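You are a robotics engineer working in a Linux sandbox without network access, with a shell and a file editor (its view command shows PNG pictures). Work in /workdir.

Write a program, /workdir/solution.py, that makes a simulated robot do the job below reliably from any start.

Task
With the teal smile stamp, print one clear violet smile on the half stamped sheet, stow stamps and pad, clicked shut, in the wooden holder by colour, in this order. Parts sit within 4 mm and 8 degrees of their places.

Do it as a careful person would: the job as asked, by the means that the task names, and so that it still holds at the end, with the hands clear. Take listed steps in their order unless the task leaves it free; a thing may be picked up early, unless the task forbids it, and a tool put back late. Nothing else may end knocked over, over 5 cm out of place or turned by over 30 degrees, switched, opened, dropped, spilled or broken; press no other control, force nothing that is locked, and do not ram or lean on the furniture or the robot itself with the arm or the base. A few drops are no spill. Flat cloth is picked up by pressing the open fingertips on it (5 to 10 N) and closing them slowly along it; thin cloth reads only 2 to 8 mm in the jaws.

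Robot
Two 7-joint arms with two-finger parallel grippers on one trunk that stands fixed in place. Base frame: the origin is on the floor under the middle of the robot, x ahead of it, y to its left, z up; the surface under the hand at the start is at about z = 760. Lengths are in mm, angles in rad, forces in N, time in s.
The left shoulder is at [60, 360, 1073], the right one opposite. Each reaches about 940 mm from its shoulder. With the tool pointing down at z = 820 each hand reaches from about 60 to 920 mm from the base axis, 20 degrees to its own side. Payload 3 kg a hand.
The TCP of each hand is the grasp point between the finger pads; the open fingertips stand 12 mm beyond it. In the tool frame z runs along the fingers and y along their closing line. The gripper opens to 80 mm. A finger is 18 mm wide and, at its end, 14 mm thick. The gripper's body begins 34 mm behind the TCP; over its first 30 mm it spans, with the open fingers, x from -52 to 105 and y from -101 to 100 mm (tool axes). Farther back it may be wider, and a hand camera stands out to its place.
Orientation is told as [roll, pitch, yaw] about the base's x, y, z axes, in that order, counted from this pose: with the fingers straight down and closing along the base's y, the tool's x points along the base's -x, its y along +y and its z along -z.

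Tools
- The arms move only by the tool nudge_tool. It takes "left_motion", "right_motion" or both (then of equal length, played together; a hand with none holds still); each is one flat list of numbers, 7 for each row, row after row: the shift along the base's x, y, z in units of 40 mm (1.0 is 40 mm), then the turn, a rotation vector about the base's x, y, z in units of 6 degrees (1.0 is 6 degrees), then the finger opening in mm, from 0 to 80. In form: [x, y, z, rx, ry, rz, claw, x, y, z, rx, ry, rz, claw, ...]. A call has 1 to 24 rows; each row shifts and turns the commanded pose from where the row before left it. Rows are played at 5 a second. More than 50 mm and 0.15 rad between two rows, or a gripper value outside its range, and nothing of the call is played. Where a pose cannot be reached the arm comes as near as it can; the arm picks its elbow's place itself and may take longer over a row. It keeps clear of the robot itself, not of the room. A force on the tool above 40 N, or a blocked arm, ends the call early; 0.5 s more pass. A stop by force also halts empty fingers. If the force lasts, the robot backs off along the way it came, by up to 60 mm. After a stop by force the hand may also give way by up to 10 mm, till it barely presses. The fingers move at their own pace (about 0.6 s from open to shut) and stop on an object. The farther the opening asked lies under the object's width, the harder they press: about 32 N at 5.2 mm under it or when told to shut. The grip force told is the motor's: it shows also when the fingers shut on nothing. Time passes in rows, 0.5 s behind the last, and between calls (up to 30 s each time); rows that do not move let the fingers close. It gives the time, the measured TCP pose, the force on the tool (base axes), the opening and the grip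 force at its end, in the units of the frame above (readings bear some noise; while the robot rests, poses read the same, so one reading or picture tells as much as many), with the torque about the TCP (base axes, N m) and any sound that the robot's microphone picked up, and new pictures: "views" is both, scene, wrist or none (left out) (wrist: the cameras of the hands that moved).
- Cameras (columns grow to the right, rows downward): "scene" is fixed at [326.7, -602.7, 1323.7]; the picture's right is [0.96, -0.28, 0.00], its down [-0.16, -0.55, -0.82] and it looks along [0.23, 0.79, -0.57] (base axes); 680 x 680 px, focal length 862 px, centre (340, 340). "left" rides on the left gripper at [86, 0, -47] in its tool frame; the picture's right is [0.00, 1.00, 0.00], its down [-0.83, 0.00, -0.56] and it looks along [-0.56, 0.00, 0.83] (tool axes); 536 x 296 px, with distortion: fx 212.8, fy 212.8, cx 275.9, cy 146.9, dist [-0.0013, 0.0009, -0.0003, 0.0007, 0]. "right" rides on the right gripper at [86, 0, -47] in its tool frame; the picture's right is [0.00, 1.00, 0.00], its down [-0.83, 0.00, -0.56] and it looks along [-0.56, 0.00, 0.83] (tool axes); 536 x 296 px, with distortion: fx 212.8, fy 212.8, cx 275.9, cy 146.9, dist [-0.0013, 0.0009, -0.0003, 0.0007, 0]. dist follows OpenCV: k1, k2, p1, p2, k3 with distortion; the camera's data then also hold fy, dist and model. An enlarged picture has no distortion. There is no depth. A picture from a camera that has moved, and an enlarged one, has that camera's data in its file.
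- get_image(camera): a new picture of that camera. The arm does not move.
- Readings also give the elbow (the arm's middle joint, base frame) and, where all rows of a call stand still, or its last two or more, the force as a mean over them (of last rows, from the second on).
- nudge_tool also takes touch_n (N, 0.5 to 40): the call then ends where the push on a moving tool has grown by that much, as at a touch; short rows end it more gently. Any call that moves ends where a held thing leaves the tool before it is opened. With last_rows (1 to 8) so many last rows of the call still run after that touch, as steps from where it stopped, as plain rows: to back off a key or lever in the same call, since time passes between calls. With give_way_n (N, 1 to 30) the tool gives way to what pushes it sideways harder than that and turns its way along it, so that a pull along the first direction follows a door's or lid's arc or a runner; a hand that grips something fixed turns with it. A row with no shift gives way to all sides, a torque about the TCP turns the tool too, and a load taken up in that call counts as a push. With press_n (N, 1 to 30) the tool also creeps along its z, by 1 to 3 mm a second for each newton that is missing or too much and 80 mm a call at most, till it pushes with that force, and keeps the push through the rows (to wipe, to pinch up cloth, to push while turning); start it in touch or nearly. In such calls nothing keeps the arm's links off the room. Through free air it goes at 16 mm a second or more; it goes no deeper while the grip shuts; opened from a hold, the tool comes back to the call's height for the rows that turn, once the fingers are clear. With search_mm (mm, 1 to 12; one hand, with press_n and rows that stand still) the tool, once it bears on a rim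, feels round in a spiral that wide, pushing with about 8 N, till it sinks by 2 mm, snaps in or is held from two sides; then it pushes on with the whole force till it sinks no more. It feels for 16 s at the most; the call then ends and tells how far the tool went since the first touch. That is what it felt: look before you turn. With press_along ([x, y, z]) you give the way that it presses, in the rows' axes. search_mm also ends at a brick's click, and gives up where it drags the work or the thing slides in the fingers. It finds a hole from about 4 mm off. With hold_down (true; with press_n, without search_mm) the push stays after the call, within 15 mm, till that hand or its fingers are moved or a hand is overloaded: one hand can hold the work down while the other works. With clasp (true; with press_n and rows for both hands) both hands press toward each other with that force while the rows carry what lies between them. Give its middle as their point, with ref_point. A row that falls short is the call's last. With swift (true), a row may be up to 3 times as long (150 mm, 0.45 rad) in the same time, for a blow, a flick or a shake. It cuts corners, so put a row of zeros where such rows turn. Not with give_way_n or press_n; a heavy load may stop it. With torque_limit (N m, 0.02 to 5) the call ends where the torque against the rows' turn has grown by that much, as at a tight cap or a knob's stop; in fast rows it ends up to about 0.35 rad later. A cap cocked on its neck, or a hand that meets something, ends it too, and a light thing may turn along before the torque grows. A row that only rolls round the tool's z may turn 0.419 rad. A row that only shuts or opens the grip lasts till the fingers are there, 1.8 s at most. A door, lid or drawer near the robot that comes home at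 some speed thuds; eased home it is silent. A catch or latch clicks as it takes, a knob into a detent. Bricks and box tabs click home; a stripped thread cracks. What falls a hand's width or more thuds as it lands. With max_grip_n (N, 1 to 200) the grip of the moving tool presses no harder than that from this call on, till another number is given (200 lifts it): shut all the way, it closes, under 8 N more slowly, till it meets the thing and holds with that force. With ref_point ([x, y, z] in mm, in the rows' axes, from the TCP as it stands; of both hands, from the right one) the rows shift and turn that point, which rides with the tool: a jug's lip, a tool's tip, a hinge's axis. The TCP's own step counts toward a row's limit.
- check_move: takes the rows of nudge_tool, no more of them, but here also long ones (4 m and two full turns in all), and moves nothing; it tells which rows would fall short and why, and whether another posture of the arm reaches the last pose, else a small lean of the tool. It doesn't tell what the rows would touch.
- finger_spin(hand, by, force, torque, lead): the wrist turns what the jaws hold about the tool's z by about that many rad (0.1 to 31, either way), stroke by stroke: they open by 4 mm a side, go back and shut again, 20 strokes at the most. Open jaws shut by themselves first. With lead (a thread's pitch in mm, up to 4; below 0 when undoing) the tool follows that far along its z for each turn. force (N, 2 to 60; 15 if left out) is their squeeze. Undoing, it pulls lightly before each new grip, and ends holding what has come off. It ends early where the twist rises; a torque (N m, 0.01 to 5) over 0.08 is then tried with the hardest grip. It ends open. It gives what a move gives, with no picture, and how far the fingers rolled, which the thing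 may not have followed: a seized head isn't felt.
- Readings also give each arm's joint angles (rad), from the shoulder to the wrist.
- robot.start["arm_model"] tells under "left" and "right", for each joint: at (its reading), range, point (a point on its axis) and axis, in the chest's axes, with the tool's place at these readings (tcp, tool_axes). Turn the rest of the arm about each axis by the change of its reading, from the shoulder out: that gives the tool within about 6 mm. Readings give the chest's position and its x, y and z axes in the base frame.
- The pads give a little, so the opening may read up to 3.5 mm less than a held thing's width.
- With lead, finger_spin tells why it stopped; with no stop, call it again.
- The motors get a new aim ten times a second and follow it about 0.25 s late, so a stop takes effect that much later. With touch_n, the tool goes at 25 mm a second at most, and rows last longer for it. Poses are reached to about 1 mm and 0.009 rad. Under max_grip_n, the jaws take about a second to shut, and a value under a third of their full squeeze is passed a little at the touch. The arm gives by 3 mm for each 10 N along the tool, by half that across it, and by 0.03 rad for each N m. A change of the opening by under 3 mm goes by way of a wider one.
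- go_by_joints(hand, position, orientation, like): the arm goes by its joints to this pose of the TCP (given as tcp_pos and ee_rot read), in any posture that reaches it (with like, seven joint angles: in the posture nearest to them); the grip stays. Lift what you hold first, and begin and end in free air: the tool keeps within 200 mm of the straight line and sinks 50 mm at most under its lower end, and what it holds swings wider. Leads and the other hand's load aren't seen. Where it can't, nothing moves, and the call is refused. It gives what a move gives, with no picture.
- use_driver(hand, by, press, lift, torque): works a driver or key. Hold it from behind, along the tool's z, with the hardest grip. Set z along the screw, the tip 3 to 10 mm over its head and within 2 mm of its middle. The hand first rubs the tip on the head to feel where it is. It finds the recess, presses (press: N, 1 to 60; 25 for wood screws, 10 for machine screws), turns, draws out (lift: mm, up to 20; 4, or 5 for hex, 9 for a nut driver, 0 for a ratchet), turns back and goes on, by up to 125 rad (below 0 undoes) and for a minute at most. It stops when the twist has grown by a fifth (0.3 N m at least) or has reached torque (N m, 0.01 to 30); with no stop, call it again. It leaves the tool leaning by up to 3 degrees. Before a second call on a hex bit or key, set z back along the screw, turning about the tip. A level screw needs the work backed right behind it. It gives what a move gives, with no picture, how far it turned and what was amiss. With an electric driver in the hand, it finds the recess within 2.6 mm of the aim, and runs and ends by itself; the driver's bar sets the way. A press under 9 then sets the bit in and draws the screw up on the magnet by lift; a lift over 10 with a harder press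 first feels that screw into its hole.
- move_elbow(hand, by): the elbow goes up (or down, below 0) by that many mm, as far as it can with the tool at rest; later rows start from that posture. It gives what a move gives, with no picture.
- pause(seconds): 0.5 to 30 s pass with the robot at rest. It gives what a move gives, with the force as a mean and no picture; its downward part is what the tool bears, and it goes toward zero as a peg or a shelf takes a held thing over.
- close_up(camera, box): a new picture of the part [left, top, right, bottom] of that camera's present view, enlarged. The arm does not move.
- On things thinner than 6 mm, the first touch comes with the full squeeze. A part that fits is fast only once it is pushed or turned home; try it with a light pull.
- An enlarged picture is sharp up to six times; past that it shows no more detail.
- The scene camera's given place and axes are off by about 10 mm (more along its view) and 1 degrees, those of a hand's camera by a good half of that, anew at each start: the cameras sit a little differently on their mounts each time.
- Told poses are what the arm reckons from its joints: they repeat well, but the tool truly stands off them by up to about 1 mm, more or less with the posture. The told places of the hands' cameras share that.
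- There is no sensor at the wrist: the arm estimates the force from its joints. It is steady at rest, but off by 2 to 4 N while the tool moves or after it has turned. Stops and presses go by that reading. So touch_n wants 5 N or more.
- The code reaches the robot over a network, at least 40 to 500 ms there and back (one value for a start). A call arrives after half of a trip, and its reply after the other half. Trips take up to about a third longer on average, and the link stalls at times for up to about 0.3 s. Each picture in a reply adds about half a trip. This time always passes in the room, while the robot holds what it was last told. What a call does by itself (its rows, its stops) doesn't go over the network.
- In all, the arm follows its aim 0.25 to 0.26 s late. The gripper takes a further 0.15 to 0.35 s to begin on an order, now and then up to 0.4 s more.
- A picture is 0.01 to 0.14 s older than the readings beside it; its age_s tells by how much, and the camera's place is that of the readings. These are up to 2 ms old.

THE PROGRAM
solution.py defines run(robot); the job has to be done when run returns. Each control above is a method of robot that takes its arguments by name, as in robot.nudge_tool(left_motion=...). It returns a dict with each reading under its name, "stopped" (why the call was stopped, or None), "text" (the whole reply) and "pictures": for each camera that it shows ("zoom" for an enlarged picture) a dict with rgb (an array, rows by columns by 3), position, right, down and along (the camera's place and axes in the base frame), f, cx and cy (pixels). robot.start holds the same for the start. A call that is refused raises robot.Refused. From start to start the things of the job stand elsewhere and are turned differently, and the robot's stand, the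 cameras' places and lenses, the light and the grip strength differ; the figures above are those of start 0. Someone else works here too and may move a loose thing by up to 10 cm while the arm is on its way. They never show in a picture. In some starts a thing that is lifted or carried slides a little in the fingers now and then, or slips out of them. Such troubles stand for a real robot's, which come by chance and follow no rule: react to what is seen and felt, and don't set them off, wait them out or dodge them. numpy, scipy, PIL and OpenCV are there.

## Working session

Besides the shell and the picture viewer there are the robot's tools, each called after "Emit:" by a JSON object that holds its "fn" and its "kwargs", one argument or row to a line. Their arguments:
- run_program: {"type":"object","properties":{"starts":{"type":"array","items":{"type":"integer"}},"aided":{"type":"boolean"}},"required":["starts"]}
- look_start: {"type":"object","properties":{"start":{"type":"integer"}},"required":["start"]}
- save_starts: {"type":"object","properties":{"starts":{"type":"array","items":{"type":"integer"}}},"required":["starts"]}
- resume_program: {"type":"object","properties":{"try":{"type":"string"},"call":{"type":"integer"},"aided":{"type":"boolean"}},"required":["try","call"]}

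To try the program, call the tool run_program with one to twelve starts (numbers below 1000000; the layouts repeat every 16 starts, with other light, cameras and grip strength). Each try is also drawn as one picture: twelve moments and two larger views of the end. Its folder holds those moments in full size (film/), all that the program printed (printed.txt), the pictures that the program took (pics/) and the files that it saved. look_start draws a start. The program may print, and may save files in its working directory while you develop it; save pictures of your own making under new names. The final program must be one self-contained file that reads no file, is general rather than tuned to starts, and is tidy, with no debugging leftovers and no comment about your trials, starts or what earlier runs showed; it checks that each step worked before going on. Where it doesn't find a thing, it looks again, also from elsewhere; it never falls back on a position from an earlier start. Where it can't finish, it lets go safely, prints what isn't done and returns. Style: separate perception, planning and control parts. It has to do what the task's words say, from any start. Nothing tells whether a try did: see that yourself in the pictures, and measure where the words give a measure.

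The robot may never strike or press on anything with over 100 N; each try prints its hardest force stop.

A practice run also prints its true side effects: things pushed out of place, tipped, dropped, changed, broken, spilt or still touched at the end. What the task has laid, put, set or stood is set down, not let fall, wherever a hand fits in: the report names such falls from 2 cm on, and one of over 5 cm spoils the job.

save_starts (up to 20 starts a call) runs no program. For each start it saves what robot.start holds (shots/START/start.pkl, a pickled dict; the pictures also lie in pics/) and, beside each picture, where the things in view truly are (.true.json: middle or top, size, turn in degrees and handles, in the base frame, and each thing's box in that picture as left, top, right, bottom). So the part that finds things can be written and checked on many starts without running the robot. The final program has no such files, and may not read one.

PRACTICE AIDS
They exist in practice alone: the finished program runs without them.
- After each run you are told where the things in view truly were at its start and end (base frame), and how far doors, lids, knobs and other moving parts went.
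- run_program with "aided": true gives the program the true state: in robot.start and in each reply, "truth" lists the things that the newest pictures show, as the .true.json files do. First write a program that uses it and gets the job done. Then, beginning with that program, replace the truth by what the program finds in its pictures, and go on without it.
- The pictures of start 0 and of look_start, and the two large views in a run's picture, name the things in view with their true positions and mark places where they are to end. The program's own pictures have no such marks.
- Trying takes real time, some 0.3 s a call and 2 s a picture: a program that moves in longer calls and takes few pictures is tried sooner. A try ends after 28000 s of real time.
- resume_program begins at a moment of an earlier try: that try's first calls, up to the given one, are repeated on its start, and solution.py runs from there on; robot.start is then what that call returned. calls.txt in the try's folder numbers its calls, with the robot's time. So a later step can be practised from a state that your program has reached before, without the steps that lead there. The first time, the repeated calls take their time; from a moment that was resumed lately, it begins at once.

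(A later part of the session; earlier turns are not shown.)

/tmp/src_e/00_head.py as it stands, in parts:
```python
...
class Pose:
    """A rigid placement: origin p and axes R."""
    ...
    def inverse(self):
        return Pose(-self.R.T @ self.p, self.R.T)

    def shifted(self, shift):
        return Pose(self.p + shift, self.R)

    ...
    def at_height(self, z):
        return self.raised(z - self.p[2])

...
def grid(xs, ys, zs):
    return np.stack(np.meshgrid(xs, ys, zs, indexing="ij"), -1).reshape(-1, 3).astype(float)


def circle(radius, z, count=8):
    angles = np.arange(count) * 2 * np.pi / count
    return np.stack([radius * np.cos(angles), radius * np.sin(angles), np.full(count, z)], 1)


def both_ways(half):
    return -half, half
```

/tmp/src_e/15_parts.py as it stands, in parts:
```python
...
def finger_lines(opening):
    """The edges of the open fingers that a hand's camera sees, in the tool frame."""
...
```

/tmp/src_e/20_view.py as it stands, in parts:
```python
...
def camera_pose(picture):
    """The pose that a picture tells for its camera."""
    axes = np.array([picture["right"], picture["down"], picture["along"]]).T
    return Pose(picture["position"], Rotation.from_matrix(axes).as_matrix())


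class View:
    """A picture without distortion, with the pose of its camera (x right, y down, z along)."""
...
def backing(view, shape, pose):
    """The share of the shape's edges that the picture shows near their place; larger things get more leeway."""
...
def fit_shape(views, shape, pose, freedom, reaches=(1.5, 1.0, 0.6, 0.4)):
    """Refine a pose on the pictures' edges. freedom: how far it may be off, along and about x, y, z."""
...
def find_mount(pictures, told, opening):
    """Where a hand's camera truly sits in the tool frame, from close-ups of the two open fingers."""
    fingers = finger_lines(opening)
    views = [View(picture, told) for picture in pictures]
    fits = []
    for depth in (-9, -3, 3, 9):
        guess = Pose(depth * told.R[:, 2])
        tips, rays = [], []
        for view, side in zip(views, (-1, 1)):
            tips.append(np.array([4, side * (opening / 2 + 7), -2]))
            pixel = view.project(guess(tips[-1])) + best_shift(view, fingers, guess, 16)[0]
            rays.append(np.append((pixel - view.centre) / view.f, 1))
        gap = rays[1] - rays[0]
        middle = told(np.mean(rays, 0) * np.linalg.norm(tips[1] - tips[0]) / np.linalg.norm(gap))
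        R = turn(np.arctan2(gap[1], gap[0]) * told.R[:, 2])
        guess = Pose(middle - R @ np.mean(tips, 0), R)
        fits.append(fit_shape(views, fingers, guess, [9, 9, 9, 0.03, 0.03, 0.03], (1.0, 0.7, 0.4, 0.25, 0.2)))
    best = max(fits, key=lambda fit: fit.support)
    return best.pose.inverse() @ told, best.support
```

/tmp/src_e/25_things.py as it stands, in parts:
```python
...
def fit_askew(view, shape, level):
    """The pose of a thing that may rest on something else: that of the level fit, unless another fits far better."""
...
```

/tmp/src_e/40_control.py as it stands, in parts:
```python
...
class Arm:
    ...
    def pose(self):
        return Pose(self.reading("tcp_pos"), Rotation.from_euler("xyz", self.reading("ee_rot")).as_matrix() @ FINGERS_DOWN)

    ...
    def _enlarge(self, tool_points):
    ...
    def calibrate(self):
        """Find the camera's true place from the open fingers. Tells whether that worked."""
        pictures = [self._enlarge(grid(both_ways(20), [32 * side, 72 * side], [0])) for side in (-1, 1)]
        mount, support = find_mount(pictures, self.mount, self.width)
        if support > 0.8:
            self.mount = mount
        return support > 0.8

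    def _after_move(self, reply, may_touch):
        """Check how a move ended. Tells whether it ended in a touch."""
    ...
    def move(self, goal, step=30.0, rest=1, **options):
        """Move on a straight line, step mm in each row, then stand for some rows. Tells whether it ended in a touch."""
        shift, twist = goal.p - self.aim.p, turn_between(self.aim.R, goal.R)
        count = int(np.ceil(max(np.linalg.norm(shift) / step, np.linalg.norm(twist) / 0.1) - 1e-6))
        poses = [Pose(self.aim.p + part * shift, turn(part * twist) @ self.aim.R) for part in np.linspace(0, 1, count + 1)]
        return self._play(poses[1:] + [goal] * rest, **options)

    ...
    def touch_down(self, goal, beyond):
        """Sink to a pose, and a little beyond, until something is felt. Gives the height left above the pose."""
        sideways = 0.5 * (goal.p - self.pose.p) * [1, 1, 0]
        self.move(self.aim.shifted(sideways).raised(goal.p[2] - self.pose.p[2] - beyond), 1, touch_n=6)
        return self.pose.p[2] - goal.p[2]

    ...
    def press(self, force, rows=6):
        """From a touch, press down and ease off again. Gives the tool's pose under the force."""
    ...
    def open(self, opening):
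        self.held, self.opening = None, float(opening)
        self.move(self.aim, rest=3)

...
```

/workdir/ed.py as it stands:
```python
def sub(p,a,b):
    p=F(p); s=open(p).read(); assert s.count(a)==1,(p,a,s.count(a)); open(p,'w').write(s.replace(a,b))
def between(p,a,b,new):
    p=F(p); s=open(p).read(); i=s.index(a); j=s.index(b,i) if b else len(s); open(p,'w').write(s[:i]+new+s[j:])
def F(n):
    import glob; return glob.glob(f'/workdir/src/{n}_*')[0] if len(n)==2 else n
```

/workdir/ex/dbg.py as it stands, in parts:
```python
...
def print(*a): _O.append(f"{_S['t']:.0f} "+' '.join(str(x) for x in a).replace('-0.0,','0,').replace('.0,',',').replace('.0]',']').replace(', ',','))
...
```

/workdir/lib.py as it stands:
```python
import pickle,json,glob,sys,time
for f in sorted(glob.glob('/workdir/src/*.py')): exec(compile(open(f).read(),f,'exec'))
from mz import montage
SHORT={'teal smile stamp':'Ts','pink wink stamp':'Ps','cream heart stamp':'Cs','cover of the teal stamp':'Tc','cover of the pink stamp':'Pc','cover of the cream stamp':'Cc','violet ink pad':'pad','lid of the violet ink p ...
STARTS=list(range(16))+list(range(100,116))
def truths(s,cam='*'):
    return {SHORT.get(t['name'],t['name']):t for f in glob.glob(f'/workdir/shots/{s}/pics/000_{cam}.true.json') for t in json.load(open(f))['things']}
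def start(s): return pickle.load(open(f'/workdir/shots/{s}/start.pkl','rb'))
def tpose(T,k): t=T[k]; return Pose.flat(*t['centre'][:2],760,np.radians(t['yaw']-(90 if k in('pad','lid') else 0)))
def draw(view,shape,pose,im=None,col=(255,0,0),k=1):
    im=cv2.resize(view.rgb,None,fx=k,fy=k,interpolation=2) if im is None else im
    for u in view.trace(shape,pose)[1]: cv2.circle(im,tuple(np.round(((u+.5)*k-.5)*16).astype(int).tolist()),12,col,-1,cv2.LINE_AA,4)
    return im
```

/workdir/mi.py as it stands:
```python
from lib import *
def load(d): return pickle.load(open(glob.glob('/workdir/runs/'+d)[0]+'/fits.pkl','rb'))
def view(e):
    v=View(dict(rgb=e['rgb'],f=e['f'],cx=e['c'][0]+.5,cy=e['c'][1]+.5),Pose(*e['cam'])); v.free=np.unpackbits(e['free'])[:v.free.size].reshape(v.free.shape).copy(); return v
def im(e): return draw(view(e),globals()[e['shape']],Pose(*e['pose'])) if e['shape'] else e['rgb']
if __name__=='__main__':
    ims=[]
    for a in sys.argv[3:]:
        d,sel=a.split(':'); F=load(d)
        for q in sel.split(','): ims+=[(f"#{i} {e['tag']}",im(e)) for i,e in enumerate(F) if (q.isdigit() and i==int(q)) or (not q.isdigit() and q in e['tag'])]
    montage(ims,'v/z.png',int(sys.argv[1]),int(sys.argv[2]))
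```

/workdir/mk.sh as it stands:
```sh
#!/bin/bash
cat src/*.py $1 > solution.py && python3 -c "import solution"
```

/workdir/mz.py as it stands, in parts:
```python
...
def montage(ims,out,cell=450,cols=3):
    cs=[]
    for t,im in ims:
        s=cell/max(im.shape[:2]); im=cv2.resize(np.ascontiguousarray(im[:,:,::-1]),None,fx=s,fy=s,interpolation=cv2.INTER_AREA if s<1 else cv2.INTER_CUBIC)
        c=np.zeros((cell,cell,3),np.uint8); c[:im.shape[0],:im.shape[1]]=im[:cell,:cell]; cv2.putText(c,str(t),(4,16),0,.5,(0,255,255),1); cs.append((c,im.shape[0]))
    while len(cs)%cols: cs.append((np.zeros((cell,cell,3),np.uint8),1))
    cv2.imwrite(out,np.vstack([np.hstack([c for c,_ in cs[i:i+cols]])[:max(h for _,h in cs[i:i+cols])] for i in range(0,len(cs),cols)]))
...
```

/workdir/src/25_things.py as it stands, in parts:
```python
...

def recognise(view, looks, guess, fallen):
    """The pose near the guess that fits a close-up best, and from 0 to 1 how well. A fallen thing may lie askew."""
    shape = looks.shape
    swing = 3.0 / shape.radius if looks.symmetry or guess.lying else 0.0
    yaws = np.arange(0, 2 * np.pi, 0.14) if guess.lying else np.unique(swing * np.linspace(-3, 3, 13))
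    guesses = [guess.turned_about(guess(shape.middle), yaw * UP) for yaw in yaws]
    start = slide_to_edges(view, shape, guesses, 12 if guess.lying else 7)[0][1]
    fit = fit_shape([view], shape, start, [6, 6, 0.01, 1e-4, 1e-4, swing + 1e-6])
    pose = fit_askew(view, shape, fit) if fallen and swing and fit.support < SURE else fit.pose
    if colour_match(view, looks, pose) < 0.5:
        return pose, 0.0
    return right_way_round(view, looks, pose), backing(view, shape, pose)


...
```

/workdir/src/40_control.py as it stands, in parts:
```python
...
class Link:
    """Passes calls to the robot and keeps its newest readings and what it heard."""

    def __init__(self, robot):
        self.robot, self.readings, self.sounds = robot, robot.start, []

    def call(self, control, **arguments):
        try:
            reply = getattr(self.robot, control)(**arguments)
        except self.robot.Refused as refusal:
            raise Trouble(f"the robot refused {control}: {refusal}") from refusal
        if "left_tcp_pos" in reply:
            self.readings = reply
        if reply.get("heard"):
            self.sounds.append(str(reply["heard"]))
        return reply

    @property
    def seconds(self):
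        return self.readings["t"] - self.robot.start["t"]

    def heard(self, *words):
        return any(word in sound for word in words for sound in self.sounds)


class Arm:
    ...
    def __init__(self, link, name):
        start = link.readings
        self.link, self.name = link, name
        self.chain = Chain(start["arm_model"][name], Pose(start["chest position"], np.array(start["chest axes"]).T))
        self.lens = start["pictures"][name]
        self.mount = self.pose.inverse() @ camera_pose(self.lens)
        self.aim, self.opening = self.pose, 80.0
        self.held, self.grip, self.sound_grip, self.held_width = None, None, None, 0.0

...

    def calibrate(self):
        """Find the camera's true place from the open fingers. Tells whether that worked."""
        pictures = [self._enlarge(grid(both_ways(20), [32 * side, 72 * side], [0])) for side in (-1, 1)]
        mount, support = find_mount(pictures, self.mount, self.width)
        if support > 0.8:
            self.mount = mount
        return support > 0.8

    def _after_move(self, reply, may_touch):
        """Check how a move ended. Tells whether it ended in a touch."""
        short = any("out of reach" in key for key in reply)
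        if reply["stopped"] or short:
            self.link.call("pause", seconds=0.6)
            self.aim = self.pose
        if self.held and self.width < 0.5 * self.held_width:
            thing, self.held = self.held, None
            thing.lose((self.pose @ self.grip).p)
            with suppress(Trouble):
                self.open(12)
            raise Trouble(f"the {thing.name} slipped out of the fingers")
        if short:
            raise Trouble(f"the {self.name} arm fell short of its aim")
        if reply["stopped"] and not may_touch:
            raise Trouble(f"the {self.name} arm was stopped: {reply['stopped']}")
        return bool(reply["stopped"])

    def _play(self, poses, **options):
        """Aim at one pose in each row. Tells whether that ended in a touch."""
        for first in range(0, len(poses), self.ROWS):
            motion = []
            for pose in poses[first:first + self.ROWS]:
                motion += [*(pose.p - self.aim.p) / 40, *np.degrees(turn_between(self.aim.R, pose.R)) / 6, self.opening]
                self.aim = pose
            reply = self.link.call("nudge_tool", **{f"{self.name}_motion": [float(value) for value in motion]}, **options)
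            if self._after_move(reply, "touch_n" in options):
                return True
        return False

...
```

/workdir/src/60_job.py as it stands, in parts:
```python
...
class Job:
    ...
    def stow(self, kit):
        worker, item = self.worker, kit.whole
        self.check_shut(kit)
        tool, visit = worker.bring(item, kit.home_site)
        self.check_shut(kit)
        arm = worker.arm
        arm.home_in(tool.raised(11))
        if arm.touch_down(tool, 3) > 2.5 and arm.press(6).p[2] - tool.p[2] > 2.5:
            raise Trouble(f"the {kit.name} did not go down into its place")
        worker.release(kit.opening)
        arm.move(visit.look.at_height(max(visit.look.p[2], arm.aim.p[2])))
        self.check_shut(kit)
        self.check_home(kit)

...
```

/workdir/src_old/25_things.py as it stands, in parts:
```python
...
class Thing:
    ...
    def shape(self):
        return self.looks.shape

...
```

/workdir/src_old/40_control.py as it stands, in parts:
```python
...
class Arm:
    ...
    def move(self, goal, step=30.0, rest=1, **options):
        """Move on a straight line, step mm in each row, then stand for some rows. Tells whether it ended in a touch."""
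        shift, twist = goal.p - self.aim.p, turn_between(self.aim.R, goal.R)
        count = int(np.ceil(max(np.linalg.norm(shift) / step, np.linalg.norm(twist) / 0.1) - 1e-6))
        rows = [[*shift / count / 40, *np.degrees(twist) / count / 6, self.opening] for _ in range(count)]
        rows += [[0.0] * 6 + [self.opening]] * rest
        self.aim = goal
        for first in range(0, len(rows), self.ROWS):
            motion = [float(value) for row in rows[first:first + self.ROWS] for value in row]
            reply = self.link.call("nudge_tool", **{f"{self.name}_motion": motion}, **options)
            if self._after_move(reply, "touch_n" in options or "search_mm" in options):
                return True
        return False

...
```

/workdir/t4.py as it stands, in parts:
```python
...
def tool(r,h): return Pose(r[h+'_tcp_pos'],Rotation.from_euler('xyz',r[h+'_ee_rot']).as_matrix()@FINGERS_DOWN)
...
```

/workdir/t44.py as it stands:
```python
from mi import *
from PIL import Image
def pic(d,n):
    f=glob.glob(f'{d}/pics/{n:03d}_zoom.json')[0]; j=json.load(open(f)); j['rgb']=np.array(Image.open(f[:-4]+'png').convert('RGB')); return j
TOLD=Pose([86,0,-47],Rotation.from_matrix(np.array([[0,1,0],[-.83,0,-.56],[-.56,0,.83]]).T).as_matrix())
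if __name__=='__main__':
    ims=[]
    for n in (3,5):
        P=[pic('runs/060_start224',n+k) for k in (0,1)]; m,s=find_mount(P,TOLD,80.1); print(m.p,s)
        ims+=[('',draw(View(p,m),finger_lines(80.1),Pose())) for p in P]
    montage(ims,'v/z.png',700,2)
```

View /workdir/v/z.png

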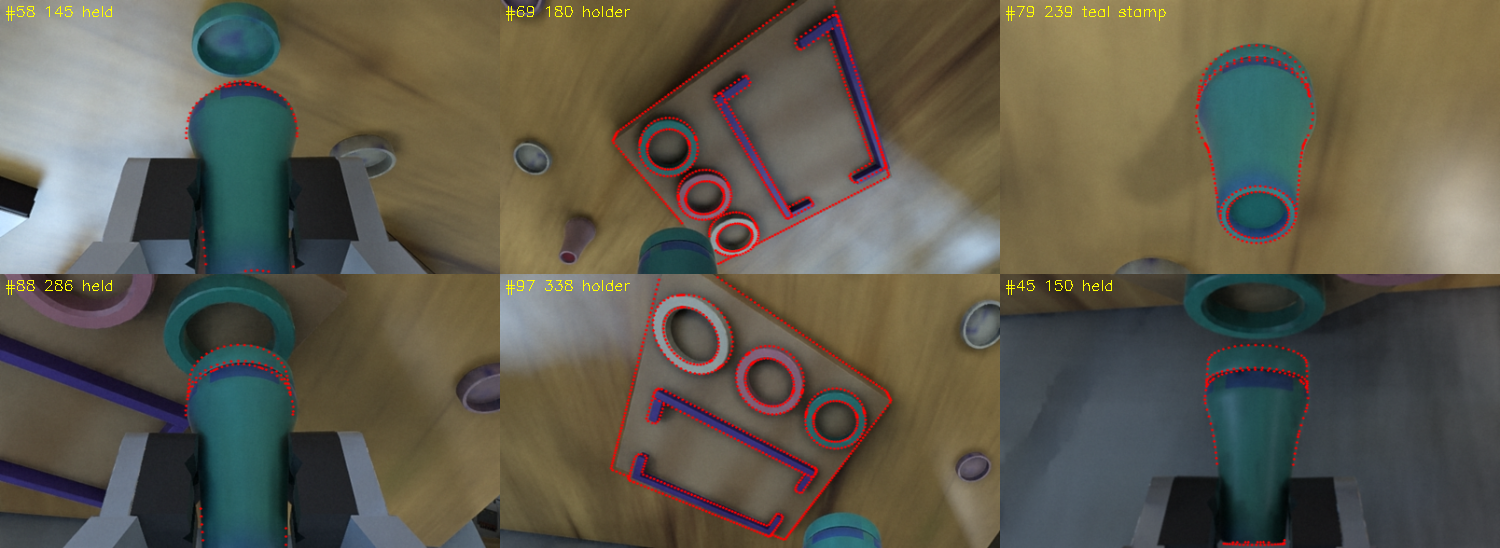

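```bash
cd /workdir && sed -i 's/for depth in (-9, -3, 3, 9):/for depth in range(-24, 25, 4):/' src/20_view.py && cat > t45.py <<'E'
from t44 import *
seen=set(); ims=[]; t0=time.time(); o=[]
for d in sorted(glob.glob('runs/0[456]*'),reverse=True):
    s=d.split('start')[1]
    if s in seen or not glob.glob(d+'/out.txt') or 'mount' not in open(d+'/out.txt').read(200): continue
    seen.add(s)
    for n in (1,3):
        try: P=[pic(d,n+k) for k in (0,1)]
        except IndexError: continue
        m,sc=find_mount(P,TOLD,80.1); off=TOLD.inverse()(m.p); o.append([*off,sc])
        if sc<.93 or s=='224':
            print(s,n,off.round(1),Rotation.from_matrix(m.R).as_euler('xyz',degrees=True).round(1),round(sc,2)); ims+=[(s,draw(View(p,m),finger_lines(80.1),Pose())) for p in P]
o=np.array(o); print(len(o),o.std(0).round(2),o.min(0).round(2),o.max(0).round(2),(time.time()-t0)/len(o))
montage(ims[:8],'v/z.png',600,2)
E
python3 t45.py
```

```text
224 1 [ 1.4  1.  -2.6] [-34.4   0.1  89.9] 1.0
224 3 [-0.5  4.  17.7] [-33.7  -0.1  90.2] 0.94
220 3 [-3.4  1.8 -0.6] [-33.6  -0.4  90.3] 0.92
208 3 [ 2.4 -2.7  2.7] [-34.7  -0.   89.4] 0.93
4 1 [-4.4  4.6 -8.5] [-33.6  -0.1  89.9] 0.92
79 [3.57 3.36 6.82 0.02] [-11.69  -8.25 -13.38   0.92] [ 6.76  6.65 17.72  1.  ] 0.2444403956208048
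```

View /workdir/v/z.png

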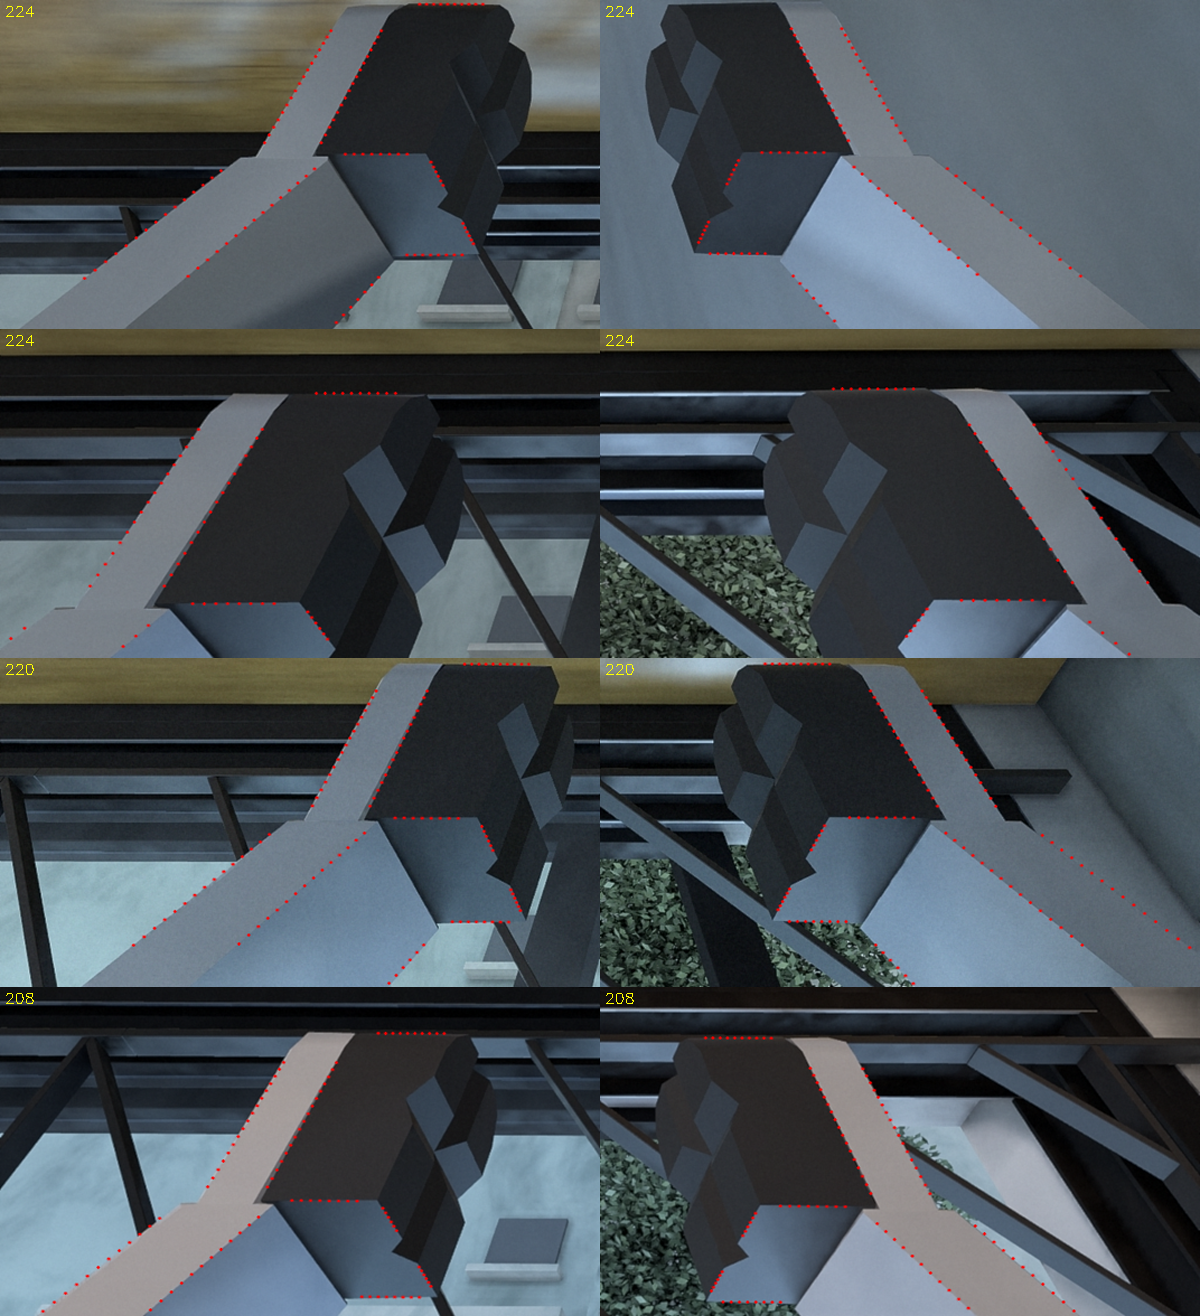

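```bash
cd /workdir && cat > p5.py <<'E'
from ed import *
sub('40','''        self.mount = self.pose.inverse() @ camera_pose(self.lens)
''','''        self.mount = self.told_mount = self.pose.inverse() @ camera_pose(self.lens)
''')
between('40','    def calibrate(self):','    def _after_move','''    def calibrate(self):
        """Find the camera's true place from the open fingers; the first look frames the second. Tells whether it worked."""
        for _ in range(2):
            pictures = [self._enlarge(grid(both_ways(20), [32 * side, 72 * side], [0])) for side in (-1, 1)]
            mount, support = find_mount(pictures, self.told_mount, self.width)
            if support > 0.7:
                self.mount = mount
        return support > 0.88

''')
E
PYTHONPATH=. python3 p5.py; grep -n "for depth in" src/20_view.py; awk '($2>154 && $2<162)' runs/060_start231/calls.txt | tr '\n' ';'; awk '($2>268 && $2<275)' runs/060_start224/calls.txt | tr '\n' ';';awk '($2>322 && $2<330)' runs/060_start232/calls.txt | tr '\n' ';'; python3 mi.py 500 3 060_start232:72,74,79,84,90,103
```

```text
223:    for depth in range(-24, 25, 4):
138 154.5 s nudge_tool;139 156.9 s nudge_tool;140 158.1 s pause;141 159.9 s nudge_tool;142 160.7 s nudge_tool;228 268.1 s nudge_tool;229 270.4 s nudge_tool;230 271.6 s pause;231 273.5 s nudge_tool;232 274.4 s nudge_tool;275 323.4 s nudge_tool;276 325.3 s nudge_tool;277 326.3 s nudge_tool;278 328.1 s nudge_tool;279 329.3 s nudge_tool;
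```

View /workdir/v/z.png

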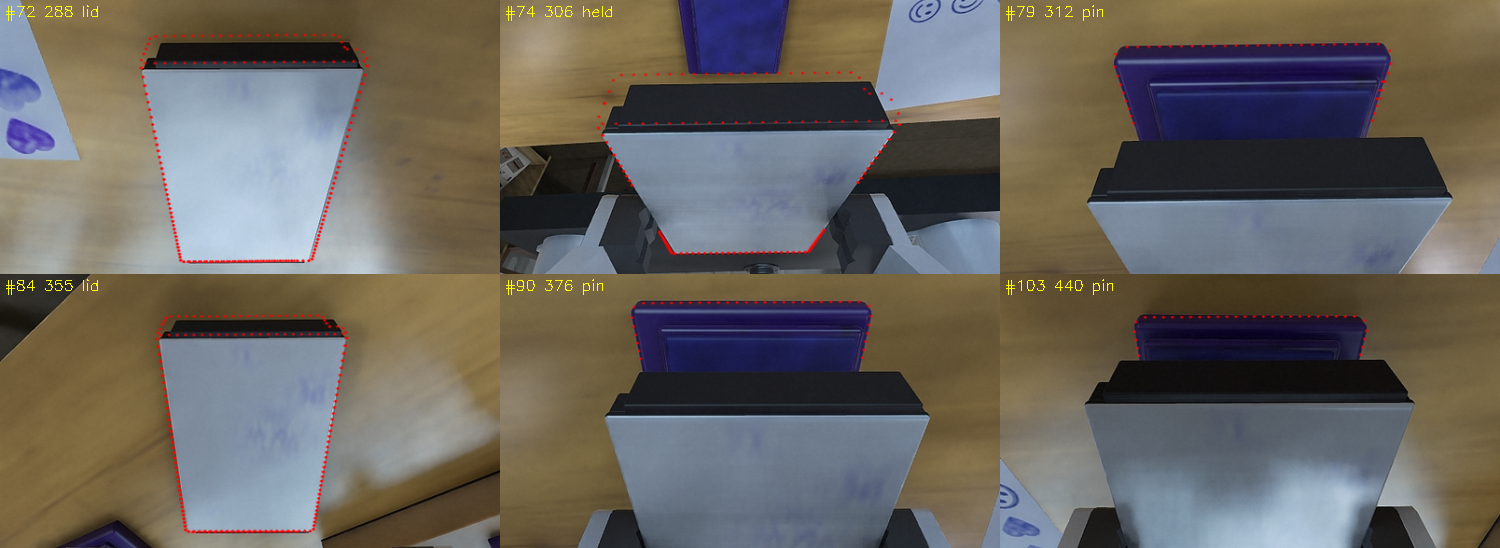

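```bash
cd /workdir && cat > t46.py <<'E'
from mi import *
from collections import defaultdict
N=defaultdict(int); t0=time.time()
for d in sorted(glob.glob('runs/046_*')+glob.glob('runs/051_*')+glob.glob('runs/060_*')):
    if d.endswith('224'): continue
    F=pickle.load(open(d+'/fits.pkl','rb')); o=[]
    for i,e in enumerate(F):
        if 'guess' not in e or 'NO' in e['tag'] or e['shape']=='SHEET': continue
        v=view(e); p=Pose(*e['pose']); S=globals()[e['shape']]
        if np.linalg.norm(v.pose.p-p.p)>260 or p.tilt>.01: continue
        N[e['shape']]+=1; sw=3/S.radius if S.radius>40 else 0
        fits=[fit_shape([v],S,p.shifted(s),[6,6,.01,1e-4,1e-4,sw+1e-6]) for s in np.vstack([[0,0,0],circle(2,0,6)])]
        sc=[backing(v,S,f.pose)+f.support for f in fits]; b=int(np.argmax(sc)); dd=np.linalg.norm(fits[b].pose.p-p.p)
        if dd>.6: o.append('#%d %s %.1f %.2f>%.2f'%(i,e['shape'],dd,backing(v,S,p),backing(v,S,fits[b].pose)))
    if o: print(d[5:],*o)
print(dict(N),time.time()-t0)
E
python3 t46.py
```

```text
046_start209 #91 SHUT_PAD 1.0 0.99>0.93
046_start211 #73 LID 0.8 0.93>0.97 #87 SHUT_PAD 1.2 0.98>0.93
046_start214 #72 PAD 1.0 0.91>0.97
051_start216 #19 PAD 1.8 0.90>0.92
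051_start218 #18 PAD 0.9 0.82>0.83 #68 LID 1.4 0.83>0.99
051_start219 #86 PAD 1.4 0.99>0.97
051_start221 #88 PAD 0.9 0.96>0.99
051_start222 #94 SHUT_PAD 0.8 1.00>0.95
060_start227 #85 SHUT_PAD 0.9 0.89>0.90 #92 SHUT_PAD 1.6 0.70>0.80 #97 SHUT_PAD 1.2 0.77>0.83
060_start228 #82 SHUT_PAD 0.9 0.99>0.93
060_start230 #68 LID 0.8 0.98>0.91
060_start231 #58 HOLDER 0.9 0.96>0.91 #101 HOLDER 1.1 0.86>0.86
060_start232 #72 LID 2.0 0.78>0.86 #84 LID 1.3 0.91>0.97 #101 PAD 0.7 0.88>0.96 #105 SHUT_PAD 0.8 0.99>0.93
{'STAMP': 136, 'PAD': 49, 'COVER': 76, 'HOLDER': 118, 'SHUT_STAMP': 139, 'LID': 35, 'SHUT_PAD': 72} 97.07525682449341
```

```bash
cd /workdir && cat > t47.py <<'E'
from mi import *
for d in sorted(glob.glob('runs/051_*')+glob.glob('runs/060_*')):
    if d.endswith('224'): continue
    F=pickle.load(open(d+'/fits.pkl','rb')); o=[]
    for i,e in enumerate(F):
        if 'guess' not in e or 'NO' in e['tag'] or e['shape'] not in('LID','PAD','SHUT_PAD','HOLDER'): continue
        v=view(e); p=Pose(*e['pose']); S=globals()[e['shape']]
        if np.linalg.norm(v.pose.p-p.p)>240 or p.tilt>.01 or p.p[2]>761: continue
        fits=[fit_shape([v],S,p.shifted(s),[6,6,2,1e-4,1e-4,3/S.radius]) for s in np.vstack([[0,0,0],circle(2,0,6)])]
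        sc=[backing(v,S,f.pose)+f.support for f in fits]; b=fits[int(np.argmax(sc))]
        o.append('%s %.1f/%.1f'%(e['shape'][0],b.pose.p[2]-760,np.linalg.norm((b.pose.p-p.p)[:2]))+(' %.2f'%b.support if b.support<.7 else ''))
    if o: print(d[-3:],*o[:9],sep='|')
E
python3 t47.py
```

```text
215|P 0.6/0.3|P 0.6/0.3|H 0.0/0.0 0.66|H -0.5/0.5 0.69|H -0.7/0.1|L -0.7/0.4|P -2.2/0.8|S -0.6/0.4
216|P -2.6/1.8|H -0.1/0.0|H -0.4/0.1|L -0.5/0.3|L -0.4/0.2|S -0.5/0.2
218|P -3.7/3.4|H 0.1/0.1 0.69|H -0.8/0.6|L -0.2/1.3|P -3.0/1.2
219|P 1.2/0.5|H 0.8/0.1|H -0.3/0.1|L 0.0/0.0|P 0.2/1.5|S 0.8/0.2|H -0.2/0.0 0.67
220|P -0.1/0.1|H -0.5/0.3|H -0.6/0.2|H -0.9/1.2|L -0.7/0.3|S -0.7/0.3
221|P 1.3/0.9|H 0.3/0.2|H -0.0/0.0|L 0.3/0.1|P 1.5/2.4|S 0.2/0.1|S 0.0/0.0|H -0.6/0.1|S 0.1/0.0
222|P -2.5/1.1|H -0.6/0.5 0.67|H -0.5/0.1|L -0.4/0.2|S -0.8/0.3
223|P 1.1/0.4|H -0.5/0.3|H 0.4/0.6|H -0.6/0.5|L 0.4/0.3|P -3.5/4.3|S -0.3/0.1|H -0.7/0.2 0.68
225|P -1.6/0.7|H -0.3/0.3|H -0.8/0.9|H 0.1/0.0|L -0.1/0.0|S 0.4/0.3|H -0.1/0.0
226|P 0.7/0.5|H -1.1/0.8|H -0.2/0.2|H -1.5/1.6|L -0.1/0.1|L 0.1/0.0|P -2.8/2.1|S -1.6/0.6
227|P 0.8/0.3|H -0.4/0.2|H 0.6/0.2|H 1.6/0.4|L 0.6/0.4|P -3.6/4.4|S 1.8/0.6|H 0.6/0.4
228|P -0.0/0.0|H -0.4/0.2|H 0.5/0.2|L -0.6/0.3|L -0.7/0.3|S -1.1/0.6|H -0.9/0.4 0.68
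229|P -2.3/1.2|H 0.2/0.2|H -0.6/0.2|H -0.2/0.2|L 0.7/0.3|L 1.2/0.5|S -0.4/0.2|H -0.2/0.1
230|P -0.0/0.0|H -1.5/0.9|H -1.1/0.4|H -0.9/0.2|L -1.0/0.3|P -3.5/4.3|S -1.1/0.3|H -1.0/0.1
231|P 0.4/0.2|H -0.8/0.6|H -0.7/0.7 0.65|H -1.4/1.0 0.69|H -0.4/0.5 0.68|H 0.1/0.0|L -0.2/0.1|S 0.2/0.1|H -1.4/1.7 0.69
232|P 0.2/0.1|H -0.7/0.3|H -0.6/0.2|H -0.6/0.5|L -1.7/2.8|P 0.3/0.1|L -1.3/1.7|P -0.0/0.0|L -0.8/0.3
233|P 0.3/0.2|H -0.2/0.2|H -0.2/0.5|L -0.0/0.0|S -0.3/0.1
```

```bash
cd /workdir && grep -n "label" src/10_solids.py; cat > solution.py <<'E'
def run(robot):
    s=robot.start; h='left' if s['left_width']<25 else 'right'
    print(s['t'],s[h+'_tcp_pos'],s[h+'_ee_rot'],s[h+'_width'])
    r=robot.nudge_tool(**{h+'_motion':[0.]*7*3},press_n=6,search_mm=5,press_along=[0,0,-1])
    print({k:v for k,v in r.items() if k not in('text','pictures') and not k.startswith(('left','right','chest'))},r[h+'_tcp_pos'],r[h+'_ee_rot'],r[h+'_width'],r[h+'_ft_force'])
E
```

```text
112:    """A thing as a set of solids, perhaps with a label on top; its origin lies in the middle of its underside."""
116:    def __init__(self, *solids, outline_only=False, label=None):
117:        self.solids, self.label = solids, label
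129:        return stacked([(points[seen], ways[seen])] + ([self.label.edges(eye)] if self.label else []))
```

Emit:
{"fn": "resume_program", "kwargs": {
  "try": "060_start231",
  "call": 140
}}

```text
start 231: the program ran to its end; ended at 166 s after 1 calls; force stops 0; side effects: teal stamp is still touched; picture: runs/061_start231/film.png
truly, at the start (base frame, mm): teal smile stamp middle [754.0, -72.0, 780.0], turned -86.0 degrees; half stamped sheet middle [673.0, -341.0, 760.0], its own corners [[513.0, -255.0, 760.0], [539.0, -464.0, 760.0], [834.0, -427.0, 760.0], [808.0, -219.0, 761.0]], 100% lying open; wooden stamp holder middle [717.0, 141.0, 774.0], turned 128.0 degrees; violet ink pad middle [607.0, -150.0, 766.0], turned -95.0 degrees; cover of the teal stamp middle [544.0, -67.0, 763.0], turned 114.0 degrees; cover of the pink stamp middle [558.0, 126.0, 763.0], turned 139.0 degrees; cover of the cream stamp middle [545.0, 17.0, 763.0], turned -161.0 degrees; lid of the violet ink pad middle [812.0, -150.0, 766.0], turned -103.0 degrees; pink wink stamp middle [696.0, -58.0, 780.0], turned 9.0 degrees; cream heart stamp middle [848.0, -41.0, 780.0], turned -140.0 degrees
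truly, at the end (base frame, mm): teal smile stamp middle [724.0, 206.0, 802.0], turned 34.0 degrees; half stamped sheet middle [673.0, -341.0, 760.0], its own corners [[513.0, -255.0, 760.0], [539.0, -464.0, 760.0], [834.0, -427.0, 760.0], [808.0, -219.0, 761.0]], 100% lying open; wooden stamp holder middle [716.0, 141.0, 774.0], turned 128.0 degrees; violet ink pad middle [607.0, -150.0, 766.0], turned -95.0 degrees; cover of the teal stamp middle [724.0, 206.0, 783.0], turned -121.0 degrees; cover of the pink stamp middle [558.0, 126.0, 763.0], turned 139.0 degrees; cover of the cream stamp middle [545.0, 17.0, 763.0], turned -161.0 degrees; lid of the violet ink pad middle [812.0, -150.0, 766.0], turned -103.0 degrees; pink wink stamp middle [696.0, -58.0, 780.0], turned 9.0 degrees; cream heart stamp middle [848.0, -41.0, 780.0], turned -140.0 degrees
158.1 [723.5, 199.7, 829.3] [0.003, -0.562, 1.452] 15.7
{'stopped': 'stopped in row 3 (left hand): it sank and bears again, or is held from two sides; the commanded pose is now the measured one', 't': 165.5, 'the left tool went since the first touch': [0.1, 2.0, -7.2], 'stopped in row 3 (left hand)': 'it sank and bears again, or is held from two sides; the commanded pose is now the measured one'} [723.4, 201.6, 821.7] [-0.018, -0.567, 1.459] 15.6 [1.3, 1.0, 0.9]
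```

Emit:
{"fn": "resume_program", "kwargs": {
  "try": "060_start224",
  "call": 230
}}

```text
start 224: the program ran to its end; ended at 275 s after 1 calls; force stops 0; side effects: teal stamp is still touched; picture: runs/062_start224/film.png
truly, at the start (base frame, mm): teal smile stamp middle [705.0, 24.0, 780.0], turned -113.0 degrees; half stamped sheet middle [623.0, -241.0, 760.0], its own corners [[463.0, -155.0, 760.0], [489.0, -364.0, 760.0], [784.0, -327.0, 760.0], [758.0, -119.0, 761.0]], 100% lying open; wooden stamp holder middle [682.0, 190.0, 774.0], turned -112.0 degrees; violet ink pad middle [518.0, -93.0, 766.0], turned 100.0 degrees; cover of the teal stamp middle [518.0, 15.0, 763.0], turned 7.0 degrees; cover of the pink stamp middle [505.0, 193.0, 763.0], turned 86.0 degrees; cover of the cream stamp middle [545.0, 95.0, 763.0], turned 87.0 degrees; lid of the violet ink pad middle [692.0, -47.0, 766.0], turned -102.0 degrees; pink wink stamp middle [603.0, 53.0, 780.0], turned 87.0 degrees; cream heart stamp middle [776.0, 46.0, 780.0], turned -21.0 degrees
truly, at the end (base frame, mm): teal smile stamp middle [623.0, 164.0, 802.0], turned -36.0 degrees; half stamped sheet middle [623.0, -241.0, 760.0], its own corners [[463.0, -155.0, 760.0], [489.0, -364.0, 760.0], [783.0, -327.0, 760.0], [758.0, -119.0, 761.0]], 100% lying open; wooden stamp holder middle [682.0, 190.0, 774.0], turned -112.0 degrees; violet ink pad middle [518.0, -93.0, 766.0], turned 100.0 degrees; cover of the teal stamp middle [623.0, 164.0, 783.0], turned 20.0 degrees; cover of the pink stamp middle [505.0, 193.0, 763.0], turned 86.0 degrees; cover of the cream stamp middle [545.0, 95.0, 763.0], turned 87.0 degrees; lid of the violet ink pad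 middle [692.0, -47.0, 766.0], turned -102.0 degrees; pink wink stamp middle [603.0, 53.0, 780.0], turned 87.0 degrees; cream heart stamp middle [776.0, 46.0, 780.0], turned -21.0 degrees
271.6 [621.1, 163.2, 818.6] [-0.001, -0.009, 1.778] 18.9
{'stopped': 'stopped in row 3 (right hand): it sank and bears again, or is held from two sides; the commanded pose is now the measured one', 't': 274.9, 'the right tool went since the first touch': [1.0, 1.6, -7.9], 'stopped in row 3 (right hand)': 'it sank and bears again, or is held from two sides; the commanded pose is now the measured one'} [622.2, 164.9, 810.1] [0.002, -0.007, 1.779] 18.9 [0.6, 0.0, 2.5]
```

```bash
cd /workdir && cat > p6.py <<'E'
from ed import *
sub('40','''            if self._after_move(reply, "touch_n" in options):''','''            if self._after_move(reply, "touch_n" in options or "search_mm" in options):''')
sub('40','''    @property
    def _outward(self):''','''    def feel_way_in(self, goal):
        """From a touch on a rim, feel round until the load sinks past it. Gives the height left above the pose."""
        self.move(self.aim, rest=3, press_n=6, search_mm=5, press_along=[0, 0, -1])
        return self.pose.p[2] - goal.p[2]

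    @property
    def _outward(self):''')
sub('60','''arm.touch_down(tool, 3) > 2.5 and arm.press(6).p[2] - tool.p[2] > 2.5:''','''arm.touch_down(tool, 3) > 2.5 and arm.feel_way_in(tool) > 3:''')
sub('25','''def recognise(view, looks, guess, fallen):''','''def fit_label(view, shape, pose):
    """The best fit near this pose of a thing with a label, whose edges lie close beside the thing's own."""
    starts = [pose] + [pose.shifted(shift) for shift in circle(2, 0, 6)]
    fits = [fit_shape([view], shape, start, [6, 6, 2, 1e-4, 1e-4, 3.0 / shape.radius]) for start in starts]
    best = max(fits, key=lambda fit: fit.support + backing(view, shape, fit.pose))
    return best._replace(pose=best.pose.at_height(pose.p[2]))


def recognise(view, looks, guess, fallen):''')
sub('25','''    pose = fit_askew(view, shape, fit) if''','''    if shape.label and not fallen and np.linalg.norm(view.pose.p - fit.pose.p) < 240:
        fit = fit_label(view, shape, fit.pose)
    pose = fit_askew(view, shape, fit) if''')
E
PYTHONPATH=. python3 p6.py; cat > t48.py <<'E'
from mi import *
for d in sorted(glob.glob('runs/060_*')):
    F=pickle.load(open(d+'/fits.pkl','rb')); o=[]
    for i,e in enumerate(F):
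        if 'guess' in e and e['shape'] in('LID','SHUT_PAD') and e['guess'][0][2]<761:
            p,sc=recognise(view(e),globals()[e['shape']+'_LOOKS'],Pose(*e['guess']),False); o.append('%.1f/%.2f'%(np.linalg.norm(p.p-e['pose'][0]),sc))
    print(d[-3:],*o,end=' | ')
E
python3 t48.py; ./mk.sh ex/dbg.py
```

```text
224 0.0/0.98 0.2/0.99 0.2/0.99 0.1/0.98 | 225 0.0/0.98 0.0/0.99 0.3/0.99 | 226 0.0/0.95 0.0/0.96 0.0/0.99 0.6/0.95 | 227 0.0/0.98 0.4/0.99 0.6/0.87 | 228 0.0/0.96 0.3/0.98 0.3/0.99 0.6/0.98 | 229 0.0/0.96 0.3/0.97 0.5/0.97 0.2/0.98 | 230 0.0/0.98 0.3/0.98 0.3/0.97 | 231 0.0/0.97 0.1/0.98 0.1/0.98 | 232 0.0/0.96 2.8/0.92 1.7/0.96 0.3/0.97 0.3/0.99 0.3/0.99 | 233 0.0/0.96 0.0/0.99 0.1/0.99 | 
```

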